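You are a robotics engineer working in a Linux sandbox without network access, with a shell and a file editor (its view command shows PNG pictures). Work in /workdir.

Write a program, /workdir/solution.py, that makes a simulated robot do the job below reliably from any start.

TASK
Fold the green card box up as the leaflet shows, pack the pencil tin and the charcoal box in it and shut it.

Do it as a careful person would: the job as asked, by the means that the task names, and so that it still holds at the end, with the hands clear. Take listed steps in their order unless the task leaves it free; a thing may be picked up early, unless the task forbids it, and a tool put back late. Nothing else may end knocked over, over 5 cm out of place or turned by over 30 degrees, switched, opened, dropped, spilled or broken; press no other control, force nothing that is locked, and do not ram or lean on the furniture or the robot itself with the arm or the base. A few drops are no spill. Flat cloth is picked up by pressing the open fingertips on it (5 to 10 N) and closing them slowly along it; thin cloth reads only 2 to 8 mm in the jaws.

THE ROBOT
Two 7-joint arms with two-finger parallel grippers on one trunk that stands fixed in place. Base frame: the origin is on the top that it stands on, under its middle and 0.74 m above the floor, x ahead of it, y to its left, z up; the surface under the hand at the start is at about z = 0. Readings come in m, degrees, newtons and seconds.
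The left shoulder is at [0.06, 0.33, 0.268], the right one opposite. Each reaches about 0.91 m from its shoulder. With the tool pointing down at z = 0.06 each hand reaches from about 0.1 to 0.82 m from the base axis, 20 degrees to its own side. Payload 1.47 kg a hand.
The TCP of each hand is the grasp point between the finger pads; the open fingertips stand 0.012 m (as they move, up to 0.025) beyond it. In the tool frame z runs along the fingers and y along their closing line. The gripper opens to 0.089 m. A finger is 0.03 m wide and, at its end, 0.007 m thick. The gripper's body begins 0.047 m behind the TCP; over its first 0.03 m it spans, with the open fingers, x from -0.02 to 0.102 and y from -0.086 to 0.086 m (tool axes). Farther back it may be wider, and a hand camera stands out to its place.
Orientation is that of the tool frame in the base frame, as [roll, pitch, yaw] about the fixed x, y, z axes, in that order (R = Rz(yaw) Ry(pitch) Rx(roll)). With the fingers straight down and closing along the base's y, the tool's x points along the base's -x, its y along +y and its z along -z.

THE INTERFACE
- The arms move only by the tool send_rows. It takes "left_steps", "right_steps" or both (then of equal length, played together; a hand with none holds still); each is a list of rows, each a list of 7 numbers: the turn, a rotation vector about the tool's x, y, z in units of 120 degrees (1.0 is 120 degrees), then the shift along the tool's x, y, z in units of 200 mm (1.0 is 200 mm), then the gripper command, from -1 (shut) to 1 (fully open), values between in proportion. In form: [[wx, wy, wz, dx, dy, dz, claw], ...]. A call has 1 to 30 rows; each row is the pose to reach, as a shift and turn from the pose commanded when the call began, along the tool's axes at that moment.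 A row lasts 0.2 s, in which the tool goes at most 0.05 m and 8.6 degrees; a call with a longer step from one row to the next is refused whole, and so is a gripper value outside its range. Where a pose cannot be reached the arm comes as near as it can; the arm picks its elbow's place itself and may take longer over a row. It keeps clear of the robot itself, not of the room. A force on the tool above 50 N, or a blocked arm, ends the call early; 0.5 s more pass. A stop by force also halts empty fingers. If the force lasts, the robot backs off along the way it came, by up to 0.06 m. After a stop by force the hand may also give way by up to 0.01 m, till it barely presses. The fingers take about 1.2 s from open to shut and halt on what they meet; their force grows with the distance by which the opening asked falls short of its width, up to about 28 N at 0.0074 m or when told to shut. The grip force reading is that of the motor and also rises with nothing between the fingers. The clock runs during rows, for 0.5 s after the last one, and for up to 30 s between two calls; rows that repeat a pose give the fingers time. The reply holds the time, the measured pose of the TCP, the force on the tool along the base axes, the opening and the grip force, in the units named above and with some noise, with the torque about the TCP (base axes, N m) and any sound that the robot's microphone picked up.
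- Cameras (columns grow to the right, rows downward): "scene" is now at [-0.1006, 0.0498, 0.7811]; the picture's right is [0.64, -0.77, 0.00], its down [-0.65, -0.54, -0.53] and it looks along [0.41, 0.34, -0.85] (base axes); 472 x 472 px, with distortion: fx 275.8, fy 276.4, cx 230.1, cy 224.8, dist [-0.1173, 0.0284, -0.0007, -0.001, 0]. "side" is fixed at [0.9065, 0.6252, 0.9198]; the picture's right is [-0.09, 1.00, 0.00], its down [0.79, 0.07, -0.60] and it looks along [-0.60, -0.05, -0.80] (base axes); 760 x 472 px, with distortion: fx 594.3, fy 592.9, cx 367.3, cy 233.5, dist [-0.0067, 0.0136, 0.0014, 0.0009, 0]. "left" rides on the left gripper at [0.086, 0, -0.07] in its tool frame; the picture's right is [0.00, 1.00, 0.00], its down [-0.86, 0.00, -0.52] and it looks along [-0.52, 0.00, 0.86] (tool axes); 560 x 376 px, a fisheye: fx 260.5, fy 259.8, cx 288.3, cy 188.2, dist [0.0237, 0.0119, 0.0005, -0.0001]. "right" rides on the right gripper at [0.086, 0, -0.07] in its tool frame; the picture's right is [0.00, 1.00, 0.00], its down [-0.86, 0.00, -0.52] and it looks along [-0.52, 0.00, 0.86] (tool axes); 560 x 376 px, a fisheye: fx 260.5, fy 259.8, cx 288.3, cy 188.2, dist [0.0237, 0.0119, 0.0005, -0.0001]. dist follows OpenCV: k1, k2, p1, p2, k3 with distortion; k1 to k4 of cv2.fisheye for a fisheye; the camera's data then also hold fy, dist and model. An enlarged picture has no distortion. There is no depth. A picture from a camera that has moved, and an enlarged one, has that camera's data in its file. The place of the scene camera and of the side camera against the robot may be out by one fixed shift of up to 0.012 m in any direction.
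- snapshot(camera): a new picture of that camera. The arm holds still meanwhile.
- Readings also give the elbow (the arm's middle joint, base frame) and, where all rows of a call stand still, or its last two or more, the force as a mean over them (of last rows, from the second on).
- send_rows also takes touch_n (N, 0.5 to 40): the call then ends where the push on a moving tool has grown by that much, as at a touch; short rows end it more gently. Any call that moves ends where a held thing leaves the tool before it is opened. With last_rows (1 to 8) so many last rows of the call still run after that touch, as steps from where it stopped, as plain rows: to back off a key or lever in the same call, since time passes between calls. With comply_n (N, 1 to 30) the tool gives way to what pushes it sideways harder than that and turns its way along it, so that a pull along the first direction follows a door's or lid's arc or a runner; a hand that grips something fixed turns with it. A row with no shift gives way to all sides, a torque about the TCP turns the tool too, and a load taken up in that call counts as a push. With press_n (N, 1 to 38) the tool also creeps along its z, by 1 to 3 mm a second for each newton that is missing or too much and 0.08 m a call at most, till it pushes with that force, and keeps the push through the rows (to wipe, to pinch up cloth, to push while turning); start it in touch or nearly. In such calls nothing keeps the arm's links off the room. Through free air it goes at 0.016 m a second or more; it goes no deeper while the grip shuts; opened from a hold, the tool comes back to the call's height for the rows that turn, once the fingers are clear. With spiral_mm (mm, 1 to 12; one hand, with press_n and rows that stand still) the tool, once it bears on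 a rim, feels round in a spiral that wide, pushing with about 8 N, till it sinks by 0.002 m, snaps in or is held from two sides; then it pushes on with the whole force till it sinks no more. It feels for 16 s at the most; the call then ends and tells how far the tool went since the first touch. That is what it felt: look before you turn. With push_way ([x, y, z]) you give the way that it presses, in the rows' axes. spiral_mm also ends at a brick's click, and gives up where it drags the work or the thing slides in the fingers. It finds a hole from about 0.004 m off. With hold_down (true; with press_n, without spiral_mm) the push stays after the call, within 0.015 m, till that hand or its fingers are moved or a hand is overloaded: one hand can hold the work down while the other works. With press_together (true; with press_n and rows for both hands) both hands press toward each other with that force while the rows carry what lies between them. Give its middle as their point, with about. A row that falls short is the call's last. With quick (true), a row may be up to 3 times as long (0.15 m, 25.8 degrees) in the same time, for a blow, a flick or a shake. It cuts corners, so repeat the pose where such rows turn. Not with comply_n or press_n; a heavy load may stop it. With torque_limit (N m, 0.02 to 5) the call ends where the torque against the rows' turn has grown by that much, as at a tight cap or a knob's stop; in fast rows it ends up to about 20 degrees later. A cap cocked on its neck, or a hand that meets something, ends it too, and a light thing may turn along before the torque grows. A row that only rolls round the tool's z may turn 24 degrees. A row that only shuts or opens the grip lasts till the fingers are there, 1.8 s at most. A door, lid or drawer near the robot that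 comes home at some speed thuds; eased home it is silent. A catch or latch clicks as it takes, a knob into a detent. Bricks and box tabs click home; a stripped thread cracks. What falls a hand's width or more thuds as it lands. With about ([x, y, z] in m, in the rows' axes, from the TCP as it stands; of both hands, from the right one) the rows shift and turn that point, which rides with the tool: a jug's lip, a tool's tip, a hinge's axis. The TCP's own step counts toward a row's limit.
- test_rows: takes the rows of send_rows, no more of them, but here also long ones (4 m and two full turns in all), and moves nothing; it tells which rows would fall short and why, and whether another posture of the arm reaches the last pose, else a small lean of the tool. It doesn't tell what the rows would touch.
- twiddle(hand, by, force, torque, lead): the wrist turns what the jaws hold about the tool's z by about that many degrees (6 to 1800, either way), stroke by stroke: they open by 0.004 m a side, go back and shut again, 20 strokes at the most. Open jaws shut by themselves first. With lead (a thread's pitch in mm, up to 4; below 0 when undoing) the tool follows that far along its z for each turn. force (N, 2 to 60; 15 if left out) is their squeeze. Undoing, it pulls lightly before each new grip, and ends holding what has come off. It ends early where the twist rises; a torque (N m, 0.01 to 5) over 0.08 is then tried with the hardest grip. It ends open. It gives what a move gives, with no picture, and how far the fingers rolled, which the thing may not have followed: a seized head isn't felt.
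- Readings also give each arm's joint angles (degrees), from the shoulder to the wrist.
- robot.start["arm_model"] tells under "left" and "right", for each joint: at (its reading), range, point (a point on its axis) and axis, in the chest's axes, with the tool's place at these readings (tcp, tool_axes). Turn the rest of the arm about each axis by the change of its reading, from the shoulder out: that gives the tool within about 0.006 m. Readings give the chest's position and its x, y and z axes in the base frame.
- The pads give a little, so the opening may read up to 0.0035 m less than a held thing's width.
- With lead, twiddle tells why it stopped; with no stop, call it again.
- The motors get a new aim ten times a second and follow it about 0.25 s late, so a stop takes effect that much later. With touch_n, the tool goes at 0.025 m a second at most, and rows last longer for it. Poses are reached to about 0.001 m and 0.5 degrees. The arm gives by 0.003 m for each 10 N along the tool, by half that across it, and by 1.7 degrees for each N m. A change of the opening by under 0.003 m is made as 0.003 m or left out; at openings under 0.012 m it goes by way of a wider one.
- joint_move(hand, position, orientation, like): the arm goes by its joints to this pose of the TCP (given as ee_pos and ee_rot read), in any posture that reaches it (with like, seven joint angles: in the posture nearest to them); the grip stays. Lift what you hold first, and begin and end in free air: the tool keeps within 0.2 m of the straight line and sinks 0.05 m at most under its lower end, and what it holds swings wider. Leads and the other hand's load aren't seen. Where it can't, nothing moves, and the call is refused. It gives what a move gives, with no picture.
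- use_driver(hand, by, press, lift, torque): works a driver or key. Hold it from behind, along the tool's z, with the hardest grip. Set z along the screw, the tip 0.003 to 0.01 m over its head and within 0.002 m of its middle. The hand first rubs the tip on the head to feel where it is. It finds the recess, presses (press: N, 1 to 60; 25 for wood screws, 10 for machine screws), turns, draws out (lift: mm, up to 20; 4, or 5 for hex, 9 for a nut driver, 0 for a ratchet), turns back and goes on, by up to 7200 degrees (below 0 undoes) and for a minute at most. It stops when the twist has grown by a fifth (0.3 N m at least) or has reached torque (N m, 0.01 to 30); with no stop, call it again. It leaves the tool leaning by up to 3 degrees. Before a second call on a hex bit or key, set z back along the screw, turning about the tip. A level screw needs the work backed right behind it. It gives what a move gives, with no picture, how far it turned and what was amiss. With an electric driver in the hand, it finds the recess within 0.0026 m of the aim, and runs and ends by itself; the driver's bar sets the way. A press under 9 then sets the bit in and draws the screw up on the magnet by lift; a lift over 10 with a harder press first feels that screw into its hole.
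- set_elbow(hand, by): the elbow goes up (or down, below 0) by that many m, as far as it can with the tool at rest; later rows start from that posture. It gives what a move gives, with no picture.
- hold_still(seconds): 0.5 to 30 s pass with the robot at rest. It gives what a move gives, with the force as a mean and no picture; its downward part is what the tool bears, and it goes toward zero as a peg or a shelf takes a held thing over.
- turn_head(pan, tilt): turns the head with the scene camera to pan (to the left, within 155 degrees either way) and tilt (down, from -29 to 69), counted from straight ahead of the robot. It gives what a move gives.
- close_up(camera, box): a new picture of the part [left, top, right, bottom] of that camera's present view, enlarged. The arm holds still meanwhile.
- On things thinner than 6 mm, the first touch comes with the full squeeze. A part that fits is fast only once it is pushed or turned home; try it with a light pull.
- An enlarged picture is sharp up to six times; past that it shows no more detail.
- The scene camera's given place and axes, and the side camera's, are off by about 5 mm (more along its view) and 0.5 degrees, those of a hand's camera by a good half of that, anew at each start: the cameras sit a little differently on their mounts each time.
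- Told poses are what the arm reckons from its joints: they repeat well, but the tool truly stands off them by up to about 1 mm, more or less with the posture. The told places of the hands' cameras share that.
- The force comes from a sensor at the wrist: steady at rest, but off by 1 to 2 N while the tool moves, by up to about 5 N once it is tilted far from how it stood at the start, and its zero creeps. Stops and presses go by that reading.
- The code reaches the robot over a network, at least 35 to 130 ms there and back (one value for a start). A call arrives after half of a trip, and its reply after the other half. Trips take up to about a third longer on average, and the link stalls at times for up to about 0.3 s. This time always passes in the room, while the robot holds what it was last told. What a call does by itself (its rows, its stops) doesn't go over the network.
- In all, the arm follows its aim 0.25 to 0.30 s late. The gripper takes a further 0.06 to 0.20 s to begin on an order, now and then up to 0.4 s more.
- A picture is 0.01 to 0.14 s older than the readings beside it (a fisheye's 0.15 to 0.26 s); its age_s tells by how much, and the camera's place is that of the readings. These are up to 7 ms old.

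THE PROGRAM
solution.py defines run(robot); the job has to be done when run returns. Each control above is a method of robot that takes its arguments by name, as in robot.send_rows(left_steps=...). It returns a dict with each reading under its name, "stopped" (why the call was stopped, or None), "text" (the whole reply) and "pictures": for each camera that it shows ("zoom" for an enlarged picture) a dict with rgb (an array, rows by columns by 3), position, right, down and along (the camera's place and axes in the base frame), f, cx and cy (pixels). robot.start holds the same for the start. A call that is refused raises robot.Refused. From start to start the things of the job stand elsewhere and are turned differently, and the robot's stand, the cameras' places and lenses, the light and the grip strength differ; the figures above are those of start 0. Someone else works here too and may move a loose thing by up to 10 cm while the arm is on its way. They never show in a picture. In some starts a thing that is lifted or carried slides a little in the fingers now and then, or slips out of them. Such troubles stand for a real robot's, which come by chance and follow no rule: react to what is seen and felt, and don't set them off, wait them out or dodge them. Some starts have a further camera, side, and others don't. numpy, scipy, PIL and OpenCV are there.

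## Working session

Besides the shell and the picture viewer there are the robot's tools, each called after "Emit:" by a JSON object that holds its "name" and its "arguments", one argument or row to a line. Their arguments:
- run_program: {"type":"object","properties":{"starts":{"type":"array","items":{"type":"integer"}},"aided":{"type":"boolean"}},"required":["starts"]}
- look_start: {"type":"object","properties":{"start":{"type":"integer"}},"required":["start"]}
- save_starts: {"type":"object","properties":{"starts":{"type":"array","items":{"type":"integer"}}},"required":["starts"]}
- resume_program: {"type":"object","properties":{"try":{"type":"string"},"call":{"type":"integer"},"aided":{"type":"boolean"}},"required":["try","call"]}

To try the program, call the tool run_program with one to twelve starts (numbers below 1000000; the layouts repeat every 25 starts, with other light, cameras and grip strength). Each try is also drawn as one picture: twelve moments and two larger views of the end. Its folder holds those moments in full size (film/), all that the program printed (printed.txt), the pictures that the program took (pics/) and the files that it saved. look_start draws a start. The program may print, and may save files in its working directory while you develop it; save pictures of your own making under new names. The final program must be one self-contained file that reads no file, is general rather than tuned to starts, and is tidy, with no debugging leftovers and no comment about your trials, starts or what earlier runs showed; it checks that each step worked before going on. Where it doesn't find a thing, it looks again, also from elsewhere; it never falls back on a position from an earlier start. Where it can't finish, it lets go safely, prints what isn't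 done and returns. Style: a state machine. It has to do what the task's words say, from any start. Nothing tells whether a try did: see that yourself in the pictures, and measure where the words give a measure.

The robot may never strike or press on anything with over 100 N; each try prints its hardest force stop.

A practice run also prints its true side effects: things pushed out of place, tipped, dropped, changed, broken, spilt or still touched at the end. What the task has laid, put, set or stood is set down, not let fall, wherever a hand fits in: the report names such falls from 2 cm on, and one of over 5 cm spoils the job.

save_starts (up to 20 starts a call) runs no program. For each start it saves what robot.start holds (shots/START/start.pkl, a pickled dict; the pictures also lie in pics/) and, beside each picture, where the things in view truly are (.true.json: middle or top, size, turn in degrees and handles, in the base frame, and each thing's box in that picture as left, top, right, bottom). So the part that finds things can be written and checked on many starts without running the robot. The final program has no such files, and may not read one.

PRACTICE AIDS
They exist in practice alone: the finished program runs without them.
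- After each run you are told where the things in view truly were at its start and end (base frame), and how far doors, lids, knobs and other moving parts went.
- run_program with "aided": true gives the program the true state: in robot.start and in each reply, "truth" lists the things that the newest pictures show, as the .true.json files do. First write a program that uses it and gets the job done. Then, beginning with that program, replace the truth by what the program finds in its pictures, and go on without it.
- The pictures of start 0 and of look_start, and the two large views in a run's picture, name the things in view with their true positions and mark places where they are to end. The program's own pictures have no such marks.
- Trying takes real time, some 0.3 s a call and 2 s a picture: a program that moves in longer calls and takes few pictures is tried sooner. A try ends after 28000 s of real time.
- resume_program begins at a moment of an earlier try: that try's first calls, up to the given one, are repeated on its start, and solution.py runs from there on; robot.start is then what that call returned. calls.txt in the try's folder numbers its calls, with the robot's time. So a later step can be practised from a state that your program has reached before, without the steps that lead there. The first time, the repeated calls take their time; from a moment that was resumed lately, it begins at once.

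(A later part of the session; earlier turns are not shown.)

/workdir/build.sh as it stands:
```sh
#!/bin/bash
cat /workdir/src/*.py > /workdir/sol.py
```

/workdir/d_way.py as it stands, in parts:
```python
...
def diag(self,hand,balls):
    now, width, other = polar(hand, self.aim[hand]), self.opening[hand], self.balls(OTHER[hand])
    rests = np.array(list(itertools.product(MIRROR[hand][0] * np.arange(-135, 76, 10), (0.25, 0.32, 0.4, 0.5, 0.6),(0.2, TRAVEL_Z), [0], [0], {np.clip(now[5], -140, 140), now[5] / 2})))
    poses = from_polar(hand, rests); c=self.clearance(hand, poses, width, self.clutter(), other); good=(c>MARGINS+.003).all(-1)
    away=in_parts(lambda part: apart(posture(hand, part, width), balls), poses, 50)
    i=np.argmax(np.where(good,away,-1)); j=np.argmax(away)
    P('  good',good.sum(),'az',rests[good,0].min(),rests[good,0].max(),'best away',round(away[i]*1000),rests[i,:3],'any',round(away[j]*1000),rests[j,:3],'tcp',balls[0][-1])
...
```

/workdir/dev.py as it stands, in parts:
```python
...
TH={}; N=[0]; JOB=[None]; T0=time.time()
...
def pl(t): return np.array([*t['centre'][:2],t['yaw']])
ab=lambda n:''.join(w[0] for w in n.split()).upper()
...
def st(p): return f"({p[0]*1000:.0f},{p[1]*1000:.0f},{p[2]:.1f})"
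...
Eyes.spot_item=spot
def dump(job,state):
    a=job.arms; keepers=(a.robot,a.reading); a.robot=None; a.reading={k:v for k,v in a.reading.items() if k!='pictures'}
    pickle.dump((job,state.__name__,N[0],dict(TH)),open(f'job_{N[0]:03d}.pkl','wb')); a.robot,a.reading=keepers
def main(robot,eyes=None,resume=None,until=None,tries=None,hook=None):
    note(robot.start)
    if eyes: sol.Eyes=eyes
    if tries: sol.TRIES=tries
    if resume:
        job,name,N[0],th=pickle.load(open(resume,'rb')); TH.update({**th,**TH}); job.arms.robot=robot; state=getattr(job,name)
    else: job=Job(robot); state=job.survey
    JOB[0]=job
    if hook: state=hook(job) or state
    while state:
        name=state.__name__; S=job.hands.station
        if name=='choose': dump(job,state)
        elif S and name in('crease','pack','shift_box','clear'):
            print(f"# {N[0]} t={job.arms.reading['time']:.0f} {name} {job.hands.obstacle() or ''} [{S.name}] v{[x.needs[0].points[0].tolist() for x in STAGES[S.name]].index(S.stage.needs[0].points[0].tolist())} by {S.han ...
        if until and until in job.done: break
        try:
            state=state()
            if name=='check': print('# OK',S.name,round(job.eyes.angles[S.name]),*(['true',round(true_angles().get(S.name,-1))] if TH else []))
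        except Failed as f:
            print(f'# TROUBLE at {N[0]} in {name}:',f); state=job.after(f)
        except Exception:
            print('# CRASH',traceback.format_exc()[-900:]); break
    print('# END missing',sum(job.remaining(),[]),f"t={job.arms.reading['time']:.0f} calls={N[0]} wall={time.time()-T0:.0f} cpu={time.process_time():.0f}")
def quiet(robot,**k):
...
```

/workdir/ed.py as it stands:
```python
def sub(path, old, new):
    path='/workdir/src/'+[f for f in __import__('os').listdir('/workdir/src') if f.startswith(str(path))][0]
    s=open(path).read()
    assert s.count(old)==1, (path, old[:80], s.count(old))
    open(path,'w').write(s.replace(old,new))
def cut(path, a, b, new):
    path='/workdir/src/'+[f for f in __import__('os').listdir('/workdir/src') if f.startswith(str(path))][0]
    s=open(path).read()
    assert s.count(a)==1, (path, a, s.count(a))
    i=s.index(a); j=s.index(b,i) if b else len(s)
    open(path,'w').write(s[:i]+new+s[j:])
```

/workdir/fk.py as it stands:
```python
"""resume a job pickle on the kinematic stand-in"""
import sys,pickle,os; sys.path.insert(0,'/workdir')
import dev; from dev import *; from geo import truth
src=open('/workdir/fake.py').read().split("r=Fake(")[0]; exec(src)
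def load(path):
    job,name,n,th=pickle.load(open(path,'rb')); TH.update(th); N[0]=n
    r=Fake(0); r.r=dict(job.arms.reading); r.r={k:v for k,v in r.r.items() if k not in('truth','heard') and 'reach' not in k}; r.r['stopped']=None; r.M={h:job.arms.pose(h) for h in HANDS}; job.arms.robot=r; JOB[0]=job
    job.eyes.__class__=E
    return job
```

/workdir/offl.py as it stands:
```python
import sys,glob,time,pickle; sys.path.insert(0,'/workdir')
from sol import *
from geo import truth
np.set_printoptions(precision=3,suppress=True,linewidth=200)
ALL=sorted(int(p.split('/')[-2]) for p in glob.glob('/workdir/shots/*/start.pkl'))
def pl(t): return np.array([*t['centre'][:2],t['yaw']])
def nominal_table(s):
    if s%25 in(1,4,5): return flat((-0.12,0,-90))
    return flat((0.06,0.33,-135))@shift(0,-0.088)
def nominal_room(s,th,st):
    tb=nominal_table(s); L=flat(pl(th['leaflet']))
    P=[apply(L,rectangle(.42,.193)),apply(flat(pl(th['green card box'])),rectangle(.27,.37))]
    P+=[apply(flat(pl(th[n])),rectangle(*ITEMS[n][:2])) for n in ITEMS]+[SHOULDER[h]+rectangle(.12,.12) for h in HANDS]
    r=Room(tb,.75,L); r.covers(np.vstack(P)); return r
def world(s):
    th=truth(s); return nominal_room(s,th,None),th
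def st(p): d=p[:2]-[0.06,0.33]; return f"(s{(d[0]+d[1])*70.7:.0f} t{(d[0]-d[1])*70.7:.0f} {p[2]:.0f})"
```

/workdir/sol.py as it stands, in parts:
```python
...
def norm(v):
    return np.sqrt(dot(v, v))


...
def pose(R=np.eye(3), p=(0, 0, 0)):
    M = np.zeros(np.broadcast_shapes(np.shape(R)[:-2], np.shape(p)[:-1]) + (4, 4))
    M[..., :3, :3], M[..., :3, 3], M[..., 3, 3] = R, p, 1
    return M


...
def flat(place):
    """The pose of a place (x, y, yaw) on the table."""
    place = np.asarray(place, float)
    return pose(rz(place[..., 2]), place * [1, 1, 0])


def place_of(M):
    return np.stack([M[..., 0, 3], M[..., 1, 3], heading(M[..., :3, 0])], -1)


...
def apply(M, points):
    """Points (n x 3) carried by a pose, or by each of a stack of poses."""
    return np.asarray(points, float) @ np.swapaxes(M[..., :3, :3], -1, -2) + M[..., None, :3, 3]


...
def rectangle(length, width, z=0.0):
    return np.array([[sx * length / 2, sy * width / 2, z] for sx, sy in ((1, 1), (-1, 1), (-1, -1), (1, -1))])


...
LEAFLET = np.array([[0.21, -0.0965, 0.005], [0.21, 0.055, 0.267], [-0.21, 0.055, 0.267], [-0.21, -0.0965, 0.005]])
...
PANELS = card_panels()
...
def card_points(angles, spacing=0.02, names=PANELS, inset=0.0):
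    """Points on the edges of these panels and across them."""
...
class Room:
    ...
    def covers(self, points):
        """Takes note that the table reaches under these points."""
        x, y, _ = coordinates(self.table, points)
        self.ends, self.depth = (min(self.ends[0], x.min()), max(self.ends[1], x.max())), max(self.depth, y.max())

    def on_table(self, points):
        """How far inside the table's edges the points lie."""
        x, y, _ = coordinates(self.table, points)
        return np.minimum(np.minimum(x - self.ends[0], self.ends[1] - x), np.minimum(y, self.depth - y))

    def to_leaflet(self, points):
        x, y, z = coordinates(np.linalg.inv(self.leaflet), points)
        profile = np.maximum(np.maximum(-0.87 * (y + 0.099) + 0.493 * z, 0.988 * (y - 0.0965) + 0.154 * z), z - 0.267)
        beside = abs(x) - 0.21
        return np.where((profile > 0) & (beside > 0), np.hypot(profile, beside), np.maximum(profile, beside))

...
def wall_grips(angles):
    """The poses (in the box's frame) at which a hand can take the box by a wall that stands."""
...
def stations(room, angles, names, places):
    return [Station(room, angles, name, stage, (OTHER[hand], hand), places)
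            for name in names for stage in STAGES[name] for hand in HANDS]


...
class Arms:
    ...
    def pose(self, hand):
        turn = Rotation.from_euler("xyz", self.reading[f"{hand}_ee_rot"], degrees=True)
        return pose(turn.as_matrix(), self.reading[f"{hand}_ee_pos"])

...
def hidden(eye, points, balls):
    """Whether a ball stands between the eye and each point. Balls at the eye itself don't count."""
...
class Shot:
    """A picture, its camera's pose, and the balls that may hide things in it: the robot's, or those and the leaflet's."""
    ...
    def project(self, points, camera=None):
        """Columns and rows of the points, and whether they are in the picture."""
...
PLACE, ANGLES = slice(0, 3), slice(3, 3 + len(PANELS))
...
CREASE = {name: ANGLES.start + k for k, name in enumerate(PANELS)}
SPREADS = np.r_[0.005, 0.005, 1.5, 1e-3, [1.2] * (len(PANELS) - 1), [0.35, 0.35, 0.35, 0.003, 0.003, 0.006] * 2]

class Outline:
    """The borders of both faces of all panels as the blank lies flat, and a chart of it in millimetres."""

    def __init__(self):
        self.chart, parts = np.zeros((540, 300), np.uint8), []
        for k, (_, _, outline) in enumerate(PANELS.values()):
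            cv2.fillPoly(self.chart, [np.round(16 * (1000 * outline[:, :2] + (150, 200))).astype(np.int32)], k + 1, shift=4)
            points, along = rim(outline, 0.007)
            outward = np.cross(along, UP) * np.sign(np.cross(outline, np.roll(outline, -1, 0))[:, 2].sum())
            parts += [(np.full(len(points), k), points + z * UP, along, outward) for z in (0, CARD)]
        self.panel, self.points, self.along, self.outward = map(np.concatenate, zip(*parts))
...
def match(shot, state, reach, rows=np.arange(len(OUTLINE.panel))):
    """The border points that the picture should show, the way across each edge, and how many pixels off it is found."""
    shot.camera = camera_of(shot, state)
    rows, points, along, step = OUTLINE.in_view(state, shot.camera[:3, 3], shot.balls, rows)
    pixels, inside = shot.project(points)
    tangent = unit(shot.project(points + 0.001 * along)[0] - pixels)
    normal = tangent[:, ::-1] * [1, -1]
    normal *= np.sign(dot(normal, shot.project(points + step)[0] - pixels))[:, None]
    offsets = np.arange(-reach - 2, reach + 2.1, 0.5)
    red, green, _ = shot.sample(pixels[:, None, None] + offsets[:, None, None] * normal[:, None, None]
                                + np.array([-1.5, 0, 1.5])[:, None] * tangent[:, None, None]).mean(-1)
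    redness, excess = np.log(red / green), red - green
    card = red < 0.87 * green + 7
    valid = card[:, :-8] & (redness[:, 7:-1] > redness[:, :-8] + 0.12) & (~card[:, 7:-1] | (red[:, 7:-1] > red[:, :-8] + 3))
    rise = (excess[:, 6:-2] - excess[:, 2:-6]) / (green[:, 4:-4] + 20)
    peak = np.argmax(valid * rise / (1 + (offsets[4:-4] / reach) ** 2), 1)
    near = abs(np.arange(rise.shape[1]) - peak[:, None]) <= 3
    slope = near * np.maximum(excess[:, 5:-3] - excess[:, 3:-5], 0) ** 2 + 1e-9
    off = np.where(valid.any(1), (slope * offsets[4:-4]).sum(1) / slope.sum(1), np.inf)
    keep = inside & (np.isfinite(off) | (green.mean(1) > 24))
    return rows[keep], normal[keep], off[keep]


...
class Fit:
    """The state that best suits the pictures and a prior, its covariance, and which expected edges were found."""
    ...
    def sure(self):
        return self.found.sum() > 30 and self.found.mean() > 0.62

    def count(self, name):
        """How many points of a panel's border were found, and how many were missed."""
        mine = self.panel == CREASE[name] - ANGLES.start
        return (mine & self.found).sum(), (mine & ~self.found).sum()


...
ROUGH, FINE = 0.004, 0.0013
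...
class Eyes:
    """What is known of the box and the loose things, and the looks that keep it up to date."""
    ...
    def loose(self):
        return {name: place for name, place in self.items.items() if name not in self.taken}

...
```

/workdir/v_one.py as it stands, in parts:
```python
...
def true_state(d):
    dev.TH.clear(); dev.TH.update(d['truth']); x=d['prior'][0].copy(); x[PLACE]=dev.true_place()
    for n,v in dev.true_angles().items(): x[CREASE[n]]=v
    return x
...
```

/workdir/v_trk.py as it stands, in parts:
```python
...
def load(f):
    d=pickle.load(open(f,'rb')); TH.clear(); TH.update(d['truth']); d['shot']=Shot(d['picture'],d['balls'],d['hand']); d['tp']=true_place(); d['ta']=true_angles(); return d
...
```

View /tmp/a.png

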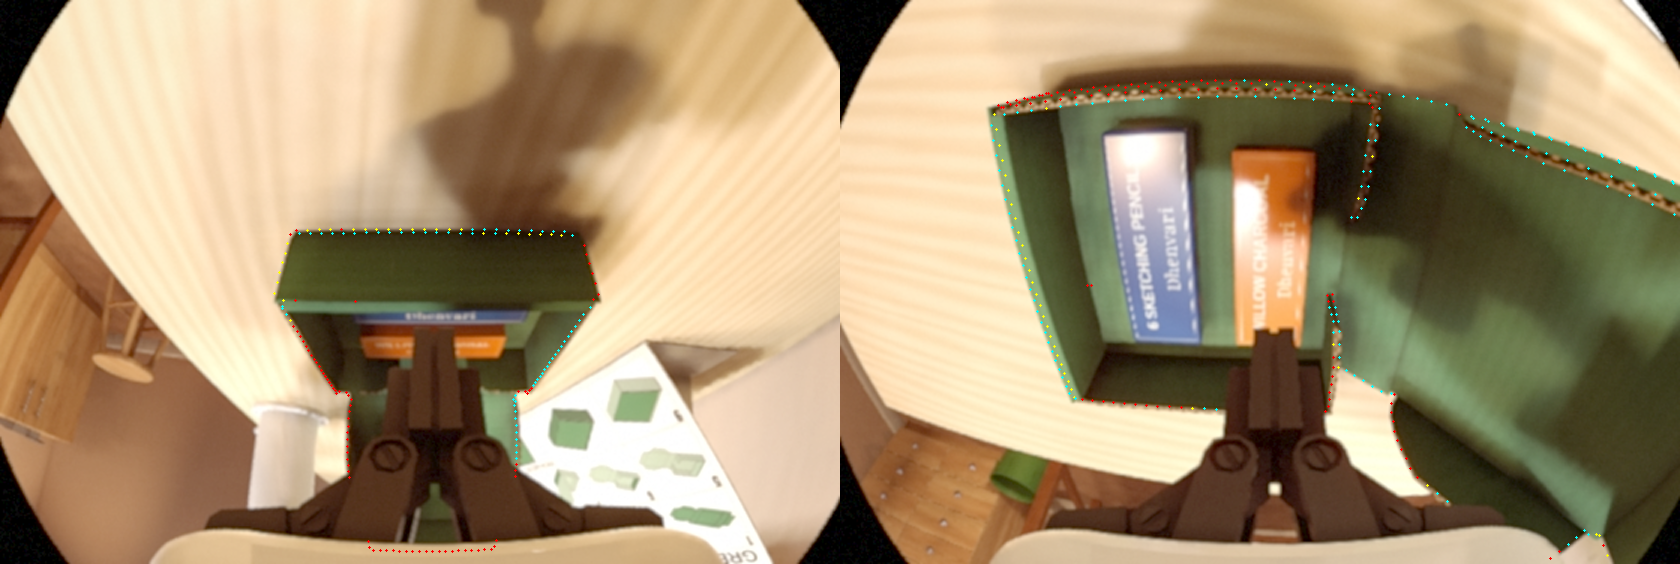

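```bash
cd /workdir && export OMP_NUM_THREADS=1 OPENBLAS_NUM_THREADS=1 && cat > v_thr.py <<'E'
from v_one import *
import sol,inspect,random
src=inspect.getsource(sol.match)
V={'old':src}
exec(open('/tmp/variants.py').read())
fs=sorted(glob.glob('runs/073_*/trk_*.pkl')); random.Random(1).shuffle(fs); R={}
n=0
for f in fs:
    d=pickle.load(open(f,'rb'))
    if d['worked'] or len(d['shots'])>2 or 'green card box' not in d['truth']: continue
    x=true_state(d); p=d['prior'][0]
    if norm((p-x)[:2])>.008 or abs(p-x)[ANGLES].max()>12: continue
    S=[Shot(*s[1:]) for s in d['shots']]; C=d['prior'][1].copy(); doubt=np.r_[SPREADS[:ANGLES.stop],[0]*12]; C+=np.diag(doubt**2)
    wrong=p.copy(); wrong[:3]+=[.04,-.03,15]
    for k,s in V.items():
        exec(s,sol.__dict__); F=Fit(S,p,C); W=Fit(S,wrong,C)
        R.setdefault(k,[]).append((F.found.mean(),F.found.sum(),norm((F.state-x)[:2])*1000,abs(F.state-x)[2],W.found.mean() if norm((W.state-x)[:2])>.01 else 0,p[CREASE['back wall']]>20))
    n+=1
    if n>=int(sys.argv[1]): break
for k,v in R.items():
    v=np.nan_to_num(np.array(v)); o=v[:,5]>0
    print(k,'f',np.round(np.percentile(v[~o,0],[5,25,50]),2),'open',np.round(np.percentile(v[o,0],[5,25,50]),2),'sure',np.round([(v[m,0]>.62).mean() for m in(~o,o)],2),'err',np.round(np.percentile(v[:,2],[50,90,100]),1),np.round(np.percentile(v[:,3],[50,90]),2),'wrong',np.round(np.percentile(v[:,4],[50,90,100]),2))
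E
cat > /tmp/variants.py <<'E'
V['.95']=src.replace('0.87 * green + 7','0.95 * green + 7')
V['1.02']=src.replace('0.87 * green + 7','1.02 * green + 7')
V['.95body']=V['.95'].replace('keep = inside &','keep = inside & (pixels[:, 1] < 352) &')
E
timeout 570 python v_thr.py 120
```

```text
old f [0.59 0.74 0.84] open [0.42 0.48 0.58] sure [0.93 0.35] err [1.4 2.8 7.2] [0.18 0.51] wrong [0.09 0.17 0.98]
.95 f [0.6  0.76 0.85] open [0.48 0.56 0.62] sure [0.93 0.43] err [1.4 2.6 4.7] [0.18 0.5 ] wrong [0.08 0.21 0.99]
1.02 f [0.6  0.76 0.86] open [0.52 0.59 0.63] sure [0.9  0.51] err [1.5 2.7 4.3] [0.18 0.49] wrong [0.08 0.18 0.99]
.95body f [0.6  0.76 0.86] open [0.5  0.57 0.62] sure [0.93 0.49] err [1.4 2.6 4.7] [0.18 0.49] wrong [0.08 0.16 0.99]
```

```bash
cd /workdir && export OMP_NUM_THREADS=1 OPENBLAS_NUM_THREADS=1 && python - <<'E'
from ed import *
sub(52,'card = red < 0.87 * green + 7','card = red < 0.98 * green + 7')
sub(52,'keep = inside & (np.isfinite(off)','keep = inside & (pixels[:, 1] < HAND_BODY_ROW) & (np.isfinite(off)')
sub(52,'''

class Outline:''','''HAND_BODY_ROW = 352


class Outline:''')
E
./build.sh; cat > /tmp/a.py <<'E'
import sys; sys.path.insert(0,'/workdir')
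from v_one import *
import random
fs=sorted(glob.glob('runs/073_*/trk_*.pkl')); random.Random(1).shuffle(fs); n=0; T={}; R=[]; Wr=[]; D=[]
for f in fs:
    d=pickle.load(open(f,'rb'))
    if d['worked'] or len(d['shots'])>2 or 'green card box' not in d['truth']: continue
    x=true_state(d); p=d['prior'][0]
    if norm((p-x)[:2])>.008 or abs(p-x)[ANGLES].max()>12 or not 20<p[CREASE['back wall']]<70: continue
    S=[Shot(*s[1:]) for s in d['shots']]; C=d['prior'][1].copy(); doubt=np.r_[SPREADS[:ANGLES.stop],[0]*12]; C0=C+np.diag(doubt**2)
    doubt[[CREASE[k] for k in('back wall','lid','flap')]]=5; doubt[[CREASE[k] for k in('left wing','right wing','left back ear','right back ear')]]=3
    F=Fit(S,p,C0); G=Fit(S,p,C+np.diag(doubt**2)); H=Fit(S,x,C0); R.append([Q.found.mean() for Q in(F,G,H)]); D.append((p-x)[ANGLES])
    for k in PANELS: T.setdefault(k,[]).append(H.count(k))
    for o in((.025,0,0),(0,.025,0),(0,-.025,0)):
        w=p.copy(); w[:3]=place_of(flat(p[:3])@flat(o)); W=Fit(S,w,C0)
        if norm((W.state-x)[:2])>.007 and W.spreads[:2].max()<ROUGH and W.found.sum()>30: Wr.append(W.found.mean())
    n+=1
    if n>=50: break
print(np.percentile(R,[5,25,50],axis=0)); print({dev.ab(k):np.sum(v,0).tolist() for k,v in T.items()}); print(len(Wr),np.sort(Wr)[-12:]); print(dict(zip(map(dev.ab,PANELS),np.round(np.sqrt((np.array(D)**2).mean(0)),1).tolist())))
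E
python /tmp/a.py
```

```text
[[0.49  0.492 0.51 ]
 [0.579 0.616 0.575]
 [0.636 0.652 0.639]]
{'F': [212, 63], 'FW': [650, 1012], 'WT': [1058, 63], 'IW': [3, 69], 'BW': [321, 42], 'L': [337, 215], 'RS': [672, 688], 'RFE': [3, 173], 'RBE': [443, 191], 'RW': [668, 265], 'LS': [996, 177], 'LFE': [20, 143], 'LBE': [583, 108], 'LW': [723, 215]}
68 [0.372 0.379 0.391 0.403 0.405 0.406 0.417 0.429 0.457 0.468 0.487 0.52 ]
{'F': 2.5, 'FW': 0.1, 'WT': 1.0, 'IW': 1.1, 'BW': 3.3, 'L': 4.3, 'RS': 0.4, 'RFE': 0.1, 'RBE': 1.7, 'RW': 0.6, 'LS': 0.9, 'LFE': 0.1, 'LBE': 1.4, 'LW': 1.9}
```

```bash
cd /workdir && export OMP_NUM_THREADS=1 OPENBLAS_NUM_THREADS=1 && python - <<'E'
from ed import *
sub(52,'self.found.mean() > 0.62','self.found.mean() > 0.5')
s=open('dev.py').read()
s=s.replace('''def dump(job,state):''','''LF=[]
_watch=Eyes.watch_leaflet
def watch(self):
    before=self.page; _watch(self)
    if 'leaflet' in TH:
        t=pl(TH['leaflet']); moved=not LF or (t!=LF[-1]).any(); LF.append(t); L=lambda a,b:st(place_of(np.linalg.inv(flat(a))@flat(b)))
        if moved or before is not self.page: print(f"# LEAFLET {N[0]} moved {L(LF[0],t)} err {L(t,place_of(self.arms.room.leaflet))}",'updated'*(before is not self.page))
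    elif before is not self.page: print('# LEAFLET updated',N[0],st(self.page-before))
Eyes.watch_leaflet=watch
def dump(job,state):''')
s=s.replace("""cpu={time.process_time():.0f}")""","""cpu={time.process_time():.0f}",*(['leaflet',st(LF[-1]-LF[0])] if LF else []))""")
open('dev.py','w').write(s)
E
./build.sh; cat fakes.sh; ./fakes.sh 4 5
```

```text
#!/bin/bash
# fakes.sh layouts... : run on the kinematic stand-in, two at a time
cd /workdir; export OMP_NUM_THREADS=1 OPENBLAS_NUM_THREADS=1
echo $@ | tr ' ' '\n' | xargs -P2 -I{} sh -c 'timeout 2500 python fake.py {} > /tmp/f{}.txt 2>&1'
for n in $@; do echo "== $n" $(grep -c '^# [0-9]' /tmp/f$n.txt) states; grep -E '^# (TROUBLE|CRASH|END)' /tmp/f$n.txt | cut -c1-110; done
Still running in the background as job /tmp/bash_jobs.1000/89236235393c (pid 12812).
```

```bash
cd /workdir; for n in 4 5; do echo == $n; grep '^#' /tmp/f$n.txt | sed 's/ room=/ r/; s/^# //' | cut -c1-130; done
```

```text
== 4
2 t=2 clear charcoal box [left side] v1 by right r11 at (12,-157,-167.0) -> (178,-483,-194.8)
20 t=32 shift_box  [left side] v1 by right r11 at (12,-157,-167.0) -> (178,-483,-194.8)
37 t=60 shift_box  [left side] v1 by right r11 at (52,-217,-167.0) -> (178,-483,-194.8)
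48 t=75 shift_box  [left side] v1 by right r11 at (92,-277,-167.0) -> (178,-483,-194.8)
59 t=90 shift_box  [left side] v1 by right r11 at (132,-337,-167.0) -> (178,-483,-194.8)
70 t=105 shift_box  [left side] v1 by right r12 at (144,-360,-174.5) -> (184,-500,-179.7)
84 t=126 shift_box  [left side] v1 by right r12 at (164,-420,-174.5) -> (184,-500,-179.7)
104 t=153 shift_box  [left side] v1 by right r12 at (164,-480,-174.5) -> (184,-500,-179.7)
121 t=178 shift_box  [left side] v1 by right r10 at (167,-489,-177.1) -> (187,-499,-177.1)
138 t=201 crease  [left side] v1 by right r10 at (187,-499,-177.1)
OK left side 88 true 0
174 t=251 clear charcoal box [right side] v1 by right r20 at (187,-499,-177.1) -> (253,-459,-129.9)
198 t=288 shift_box  [right side] v1 by right r22 at (187,-499,-177.1) -> (267,-459,-129.9)
212 t=306 crease  [right side] v1 by right r22 at (267,-459,-129.9)
OK right side 88 true -1
250 t=355 shift_box  [right back ear] v1 by right r9 at (267,-459,-129.9) -> (261,-445,-147.1)
267 t=376 crease  [left back ear] v1 by right r10 at (261,-445,-147.1)
OK left back ear 92 true -1
297 t=415 crease  [right back ear] v1 by right r9 at (261,-445,-147.1)
TROUBLE at 297 in crease: the right arm finds no clear way
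304 t=422 shift_box  [right back ear] v1 by right r12 at (261,-445,-147.1) -> (261,-459,-152.4)
323 t=445 crease  [right back ear] v1 by right r12 at (261,-459,-152.4)
OK right back ear 92 true -1
TROUBLE at 354 in choose: found no place with room for the right front ear
TROUBLE at 355 in recover: the right arm finds nowhere to rest
TROUBLE at 362 in choose: found no place with room for the right front ear
TROUBLE at 366 in choose: found no place with room for the right front ear
TROUBLE at 370 in choose: found no place with room for the right front ear
END missing ['right front ear', 'left front ear', 'front wall', 'right wing', 'left wing', 'flap', 'back wall', 'pencil tin', 'cha
== 5
2 t=2 clear charcoal box [left side] v1 by right r24 at (16,558,-176.8) -> (356,-82,-169.3)
27 t=42 shift_box  [right side] v0 by right r24 at (16,558,-176.8) -> (296,-62,-124.3)
39 t=60 shift_box  [right side] v0 by right r24 at (16,498,-176.8) -> (296,-62,-124.3)
49 t=78 shift_box  [right side] v0 by right r24 at (-4,496,-169.3) -> (296,-64,-124.3)
60 t=98 shift_box  [right side] v0 by right r24 at (-4,436,-169.3) -> (296,-64,-124.3)
73 t=117 shift_box  [right side] v0 by right r24 at (-4,400,-169.3) -> (296,-60,-124.3)
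85 t=129 shift_box  [right side] v0 by right r24 at (8,364,-169.3) -> (288,-56,-124.3)
95 t=144 shift_box  [left side] v0 by right r11 at (28,304,-169.3) -> (168,31,-169.3)
104 t=157 shift_box  [left side] v1 by left r17 at (28,262,-169.3) -> (221,-35,-169.3)
113 t=173 shift_box  [left side] v0 by right r11 at (28,192,-169.3) -> (168,29,-169.3)
122 t=190 shift_box  [left side] v0 by right r11 at (78,132,-169.3) -> (168,29,-169.3)
131 t=206 shift_box  [left side] v1 by right r24 at (118,72,-169.3) -> (265,-91,-169.3)
154 t=233 shift_box  [left side] v1 by right r24 at (148,12,-169.3) -> (268,-98,-169.3)
165 t=249 shift_box  [left side] v1 by right r24 at (198,-48,-169.3) -> (358,-88,-169.3)
176 t=265 crease  [left side] v1 by right r20 at (258,-88,-169.3)
OK left side 88 true 0
204 t=303 crease  [right side] v1 by right r18 at (258,-88,-169.3)
```

```bash
cd /workdir && cat maps.py | head -50; cat offl.py | head -40; ls /tmp/fk/4; tail -3 /tmp/f5.txt | cut -c1-150
```

```text
import pickle,json,sys
from lib import *
from geo import truth
half=[(0,-184),(31,-184),(31,-187),(64,-187),(64,-184),(80.5,-184),(83,-137),(88,-131),(88,-81),(90.5,-81),(90.5,-137),(123.5,-137),(134,-118),(136,-78),(136,78),(134,117.5),(123.5,135),(90.5,135),(86,131),(83,136),(105,146),(118,162),(123.5,180),(123.5,260),(110,275),(83,277),(77,284),(65,324),(0,324)]
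OUT=np.array(half+[(-x,y) for x,y in half[::-1]])/1000
def draw(s):
    st=pickle.load(open(f'shots/{s}/start.pkl','rb')); th=truth(s)
    res=0.004; xr=(-0.35,0.95); yr=(-0.7,1.0)
    im=ortho(st['pictures']['side'],np.eye(4),xr,yr,res,0); im2=ortho(st['pictures']['scene'],np.eye(4),xr,yr,res,0)
    m=im.sum(-1)==0; im[m]=im2[m]; im=im.copy()
    px=lambda P:np.int32(np.stack([(P[:,0]-xr[0])/res,(yr[1]-P[:,1])/res],1))
    for n,t in th.items():
        R=Rz(t.get('yaw',0))[:2,:2]; c=np.array(t.get('centre',[0,0])[:2])
        if n=='green card box': cv2.polylines(im,[px(OUT@R.T+c)],True,(0,255,0),1)
        elif any(k in n for k in('tin','charcoal','leaflet')):
            a,b_=t['size'][:2]; cv2.polylines(im,[px(np.array([[a,b_],[a,-b_],[-a,-b_],[-a,b_]])/2@R.T+c)],True,(255,255,0) if 'leaf' in n else (0,200,255),1)
    for c,r in(((0.06,0.33),0.063),((0.06,-0.33),0.063),((-0.02,0),0.05),((0.06,0.33),0.71),((0.06,-0.33),0.71)):
        cv2.circle(im,tuple(int(v) for v in px(np.array([c]))[0]),int(r/res),(255,0,255),1)
    cv2.putText(im,str(s),(5,20),0,0.7,(255,255,255),2)
    return im
if __name__=='__main__':
    ims=[draw(int(s)) for s in sys.argv[1:]]
    save('/tmp/a.png',np.vstack([np.hstack(ims[i:i+4]) for i in range(0,len(ims),4)]))
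import sys,glob,time,pickle; sys.path.insert(0,'/workdir')
from sol import *
from geo import truth
np.set_printoptions(precision=3,suppress=True,linewidth=200)
ALL=sorted(int(p.split('/')[-2]) for p in glob.glob('/workdir/shots/*/start.pkl'))
def pl(t): return np.array([*t['centre'][:2],t['yaw']])
def nominal_table(s):
    if s%25 in(1,4,5): return flat((-0.12,0,-90))
    return flat((0.06,0.33,-135))@shift(0,-0.088)
def nominal_room(s,th,st):
    tb=nominal_table(s); L=flat(pl(th['leaflet']))
    P=[apply(L,rectangle(.42,.193)),apply(flat(pl(th['green card box'])),rectangle(.27,.37))]
    P+=[apply(flat(pl(th[n])),rectangle(*ITEMS[n][:2])) for n in ITEMS]+[SHOULDER[h]+rectangle(.12,.12) for h in HANDS]
    r=Room(tb,.75,L); r.covers(np.vstack(P)); return r
def world(s):
    th=truth(s); return nominal_room(s,th,None),th
def st(p): d=p[:2]-[0.06,0.33]; return f"(s{(d[0]+d[1])*70.7:.0f} t{(d[0]-d[1])*70.7:.0f} {p[2]:.0f})"
job_002.pkl
job_020.pkl
job_037.pkl
job_048.pkl
job_059.pkl
job_070.pkl
job_084.pkl
job_104.pkl
job_121.pkl
job_138.pkl
job_168.pkl
job_174.pkl
job_198.pkl
job_212.pkl
job_244.pkl
job_250.pkl
job_267.pkl
job_297.pkl
job_304.pkl
job_323.pkl
job_354.pkl
job_362.pkl
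job_366.pkl
job_370.pkl
  214 t=315 send fold<crease:1684 r tip=[ 87.7 -20.   24.6] F=[ 5.  -0.  -0.4] w=60.0 O=[ 0  0 26] 
  215 t=317 send fold<crease:1687 r tip=[114.1 -20.   -1.1] F=[ 5.  -0.  -0.4] w=60.0 O=[ 0  0 26] 
  216 t=320 send fold<crease:1684 r tip=[ 83.1 -20.   31.4] F=[ 5.  -0.  -0.4] w=60.0 O=[ 0  0 26] 
```

```bash
cd /workdir && export OMP_NUM_THREADS=1 OPENBLAS_NUM_THREADS=1 && cat > d_map.py <<'E'
"""d_map.py job.pkl stage... : where each stage has room (best over yaw), and the places that can be slid to"""
from fk import *
job=load(sys.argv[1]); room,e=job.arms.room,job.eyes; res=.003; X,Y=(-.25,.8),(-1.0,1.0)
px=lambda P:np.int32(np.stack([(Y[1]-P[...,1])/res,(X[1]-P[...,0])/res],-1))
def base():
    im=np.full((int((X[1]-X[0])/res),int((Y[1]-Y[0])/res),3),255,np.uint8)
    T=np.linalg.inv(room.table); cv2.polylines(im,[px(apply(T,[(room.ends[0],0,0),(room.ends[1],0,0),(room.ends[1],room.depth,0),(room.ends[0],room.depth,0)]))],True,(0,0,0))
    return im
def top(im,text):
    cv2.polylines(im,[px(apply(room.leaflet,rectangle(.42,.193)))],True,(0,0,255),2); cv2.polylines(im,[px(apply(room.leaflet,LEAFLET[[1,2]]))],False,(0,0,255),1)
    for c,r in((SHOULDER['left'],.068),(SHOULDER['right'],.068),(np.zeros(3),.055)): cv2.circle(im,tuple(px(c).tolist()),int(r/res),(120,120,120),-1)
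    for n,p in e.loose().items(): cv2.polylines(im,[px(apply(flat(p),rectangle(*ITEMS[n][:2])))],True,(255,0,0),2)
    for p in px(apply(e.box(),card_points(e.angles,.01))): cv2.circle(im,tuple(p.tolist()),1,(0,140,0),-1)
    cv2.putText(im,text,(5,20),0,.6,(0,0,0),1); return im
places=np.array([(x,y,a) for x in np.arange(-.05,.62,.03) for y in np.arange(-.9,.9,.03) for a in range(-180,180,15)])
places=places[(room.on_table(places*[1,1,0])>.05)&(room.to_leaflet(places*[1,1,0])>.08)]
out=[]
for name in sys.argv[2:]:
    im=base()
    if name=='map':
        A=Map(room,e.angles,e.loose(),e.place,1.1,195 if len(wall_grips(e.angles)) else 120); P=A.places; v=np.where(np.isfinite(A.cost),.024,-1); k=np.nonzero(v>0)[0]
    else:
        ang={**e.angles,**(TRAY if name in('front wall','flap','back wall','lid') or 'wing' in name else {})}
        P=places; v=np.max([s.rooms for s in stations(room,ang,[name],P)],0); k=np.nonzero(v>0)[0]
    for i in k[np.argsort(v[k])]:
        c=(0,160,0) if v[i]>.018 else (0,200,255) if v[i]>.01 else (200,200,255)
        cv2.line(im,tuple(px(P[i]*[1,1,0]).tolist()),tuple(px(apply(flat(P[i]),[(0,.014,0)])[0]).tolist()),c,1)
    out.append(top(im,name))
out+=[0*out[0]]*(len(out)%2)
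cv2.imwrite('/tmp/a.png',np.vstack([np.hstack(out[i:i+2]) for i in range(0,len(out),2)]))
E
time python d_map.py /tmp/fk/4/job_354.pkl map "right front ear" "left front ear" "front wall" "flap" "back wall"
```

```text
real	0m21.334s
user	0m17.825s
sys	0m2.146s
```

View /tmp/a.png

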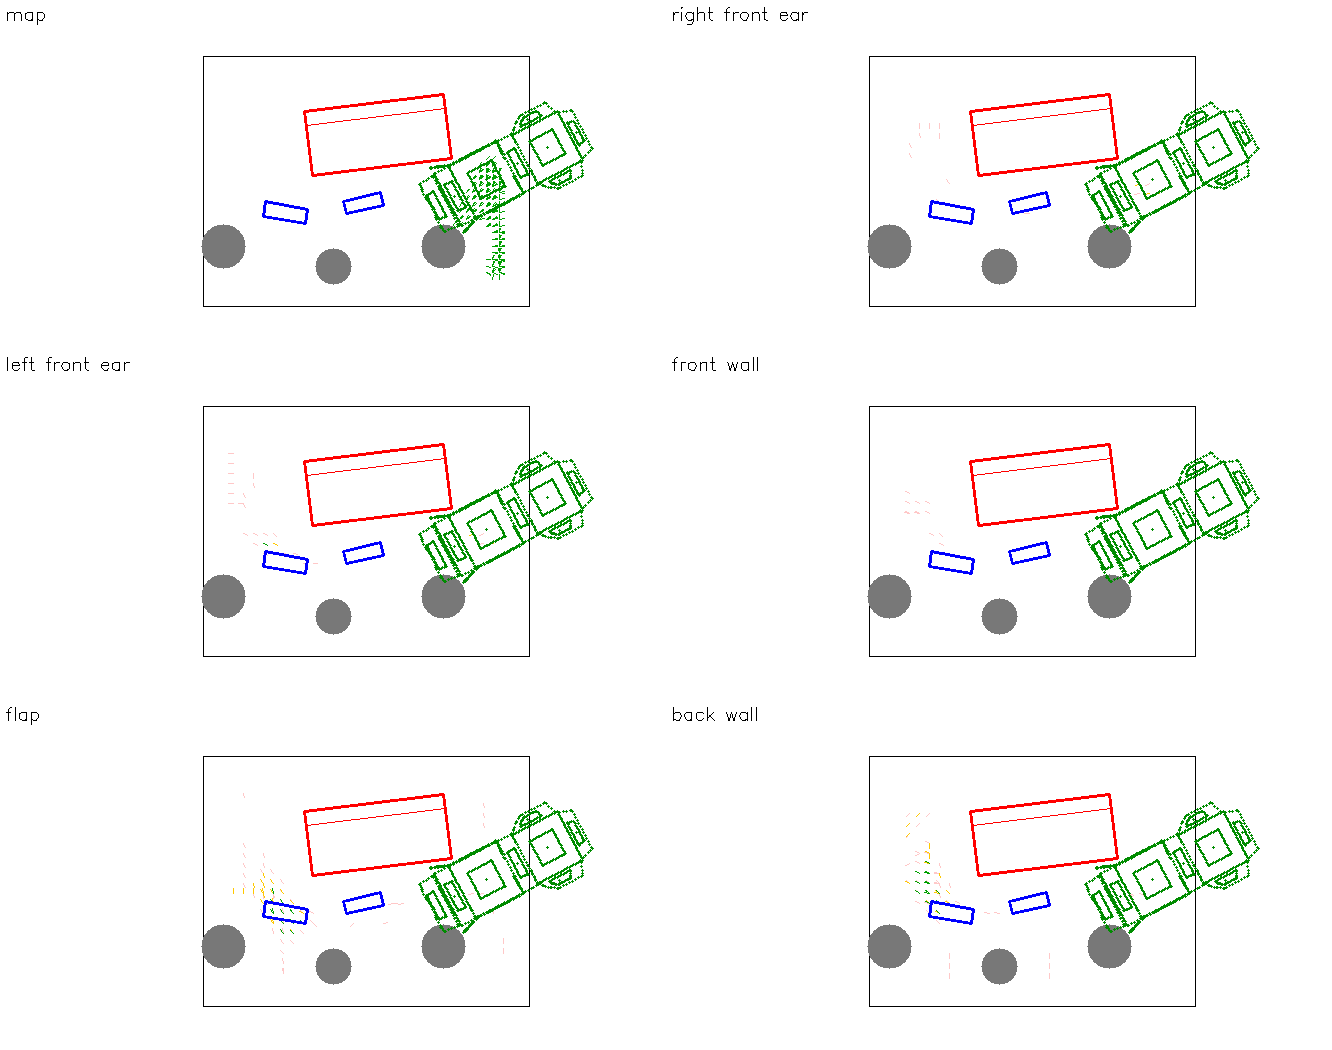

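```bash
cd /workdir && kill -- -$(cat /tmp/bash_jobs.1000/89236235393c/pid); python - <<'E'
import pickle,numpy as np,cv2
rows=[]
for s in(4,5):
    st=pickle.load(open(f'shots/{s}/start.pkl','rb')); P=st['pictures']; print(st['head pan, tilt'],list(P))
    rows.append(np.hstack([P['scene']['rgb'],P['side']['rgb'] if 'side' in P else np.zeros((472,760,3),np.uint8)]))
cv2.imwrite('/tmp/a.png',np.vstack(rows)[...,::-1])
E
```

```text
[-34.9, 68.4] ['scene', 'right', 'left', 'side']
[65.3, 67.8] ['scene', 'right', 'left', 'side']
```

View /tmp/a.png

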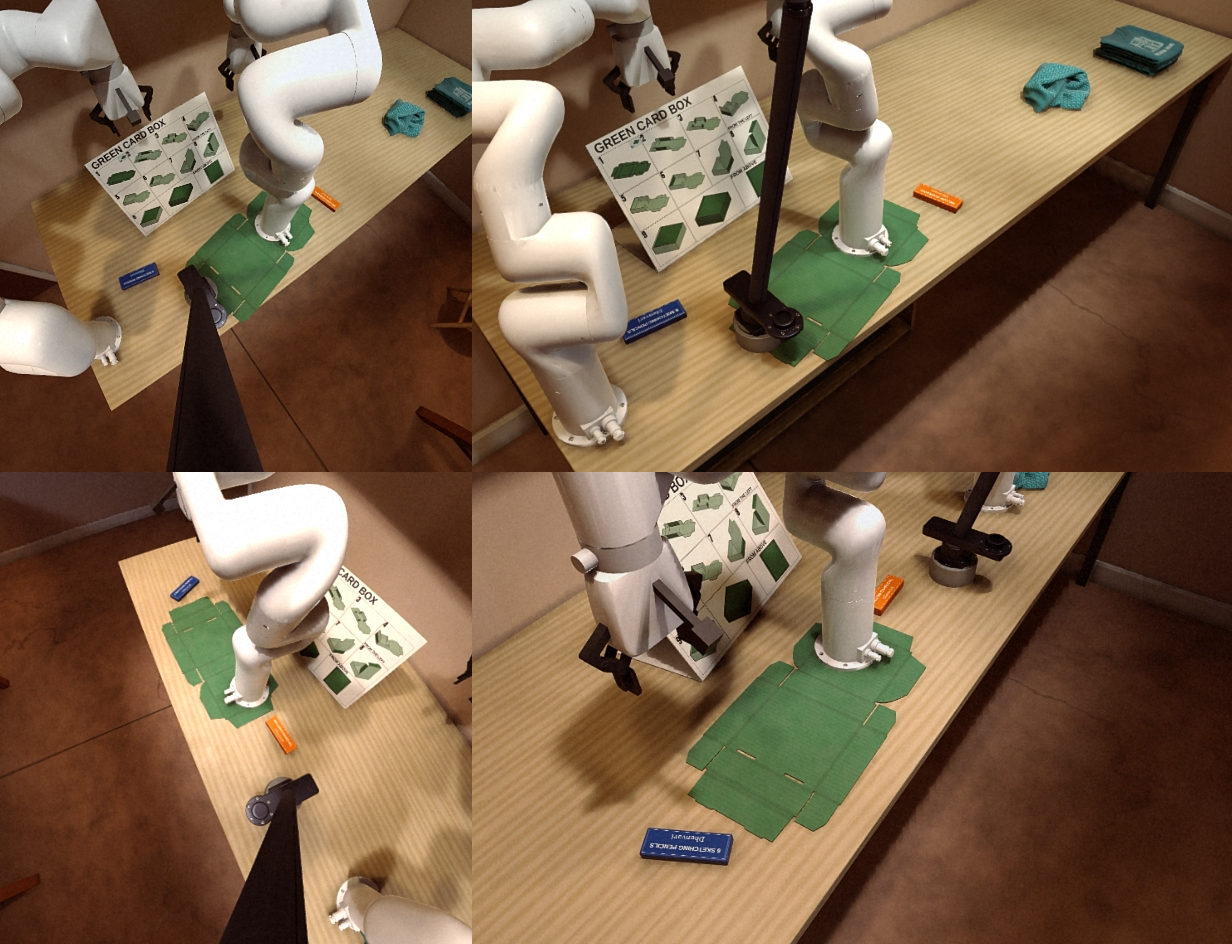

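```bash
cd /workdir && export OMP_NUM_THREADS=1 OPENBLAS_NUM_THREADS=1 && python - <<'E'
s=open('d_map.py').read()
s=s.replace("res=.003; X,Y=(-.25,.8),(-1.0,1.0)","room.caution=0\nif os.environ.get('ENDS'): room.covers(np.array([[.2,float(y),0] for y in os.environ['ENDS'].split(',')]))\nres=.0028; X,Y=(-.15,.66),(-room.ends[1]-.05,-room.ends[0]+.05)")
s=s.replace("out+=[0*out[0]]*(len(out)%2)","out+=[0*out[0]]*(-len(out)%3)").replace("out[i:i+2]) for i in range(0,len(out),2)","out[i:i+3]) for i in range(0,len(out),3)")
s=s.replace("c=(0,160,0) if v[i]>.018 else (0,200,255) if v[i]>.01 else (200,200,255)","c=(0,120,0) if v[i]>.018 else (0,160,255) if v[i]>.01 else (255,120,255)")
s=s.replace("card_points(e.angles,.01))): cv2.circle(im,tuple(p.tolist()),1,(0,140,0),-1)","card_points(e.angles,.02))): cv2.circle(im,tuple(p.tolist()),1,(170,220,170),-1)")
s=s.replace("ang={**e.angles,","ang={**e.angles,**({'left side':88,'right side':88} if 'ear' in name else {}),")
open('d_map.py','w').write(s)
E
time ENDS=-0.8 python d_map.py /tmp/fk/4/job_002.pkl map "left side" "right side" "left back ear" "right back ear" "left front ear" "right front ear" "front wall" "left wing" "right wing" "flap" "lid"
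```

```text
real	1m16.057s
user	1m6.653s
sys	0m8.064s
```

View /tmp/a.png

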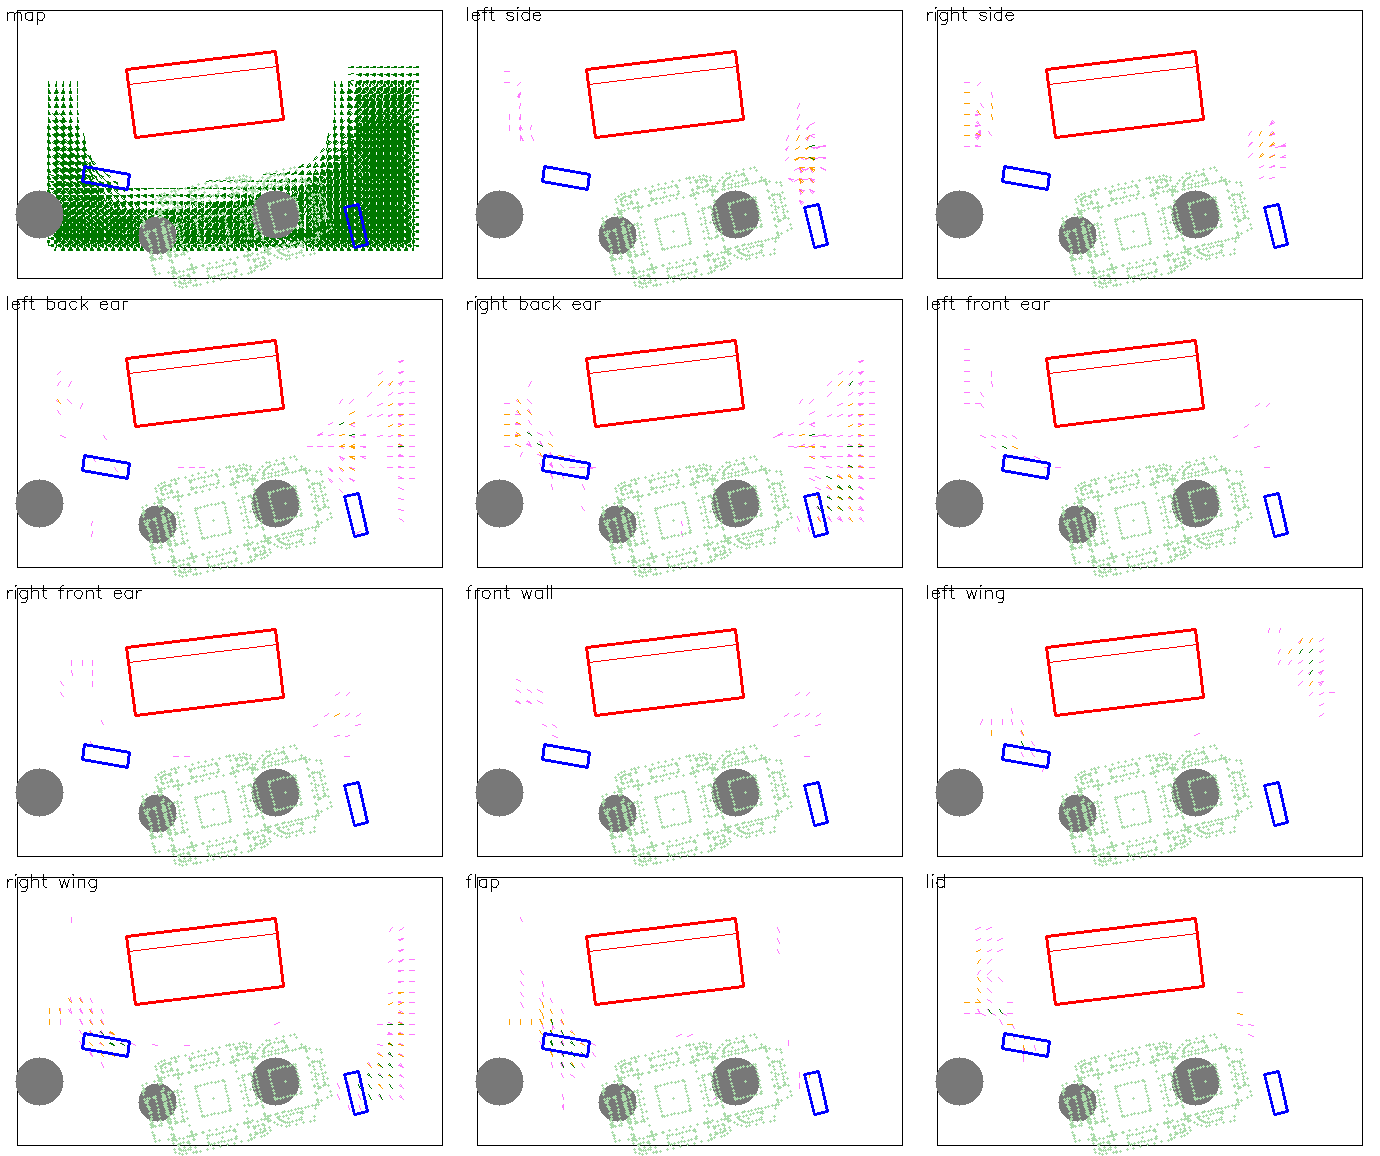

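```bash
cd /workdir && export OMP_NUM_THREADS=1 OPENBLAS_NUM_THREADS=1 && cat > /tmp/a.py <<'E'
import sys,pickle,glob; sys.path.insert(0,'/workdir')
from dev import *
# hand pictures that look at the leaflet from its side
C=[]
for f in sorted(glob.glob('/workdir/runs/073_*/trk_*.pkl'))[::2]:
    D=pickle.load(open(f,'rb')); t=D['truth'].get('leaflet')
    if not t or '118' in f: continue
    L=flat(pl(t))
    for k,pic,balls,hand in D['shots']:
        s=Shot.__new__(Shot); s.picture=pic; s.camera=pose(np.array([pic['right'],pic['down'],pic['along']]).T,pic['position'])
        c=apply(np.linalg.inv(L),s.camera[None,:3,3])[0]; sg=np.sign(c[0])
        P=apply(L,[(sg*.21,.055,.265),(sg*.21,.09,0),(sg*.21,-.09,0),(sg*.21,.06,.2)])
        if abs(c[0])>.3 and s.project(P)[1].all() and not hidden(s.camera[:3,3],P,(balls[0][balls[1]!=.024],balls[1][balls[1]!=.024])).any(): C.append((abs(c[1]-.05),f,pic,c))
C.sort(key=lambda c:c[0]); print(len(C)); C=C[::3][:4]
for c in C: print(c[1],c[3])
ims=[(255*(c[2]['rgb']/255)**.7).astype(np.uint8) for c in C]; ims+=[0*ims[0]]*(4-len(ims))
cv2.imwrite('/tmp/a.png',np.vstack([np.hstack(ims[:2]),np.hstack(ims[2:])])[...,::-1])
E
python /tmp/a.py
```

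```text
4
/workdir/runs/073_start111/trk_010_3.pkl [0.354 0.038 0.399]
/workdir/runs/073_start110/trk_010_4.pkl [ 0.382 -0.232  0.4  ]
```

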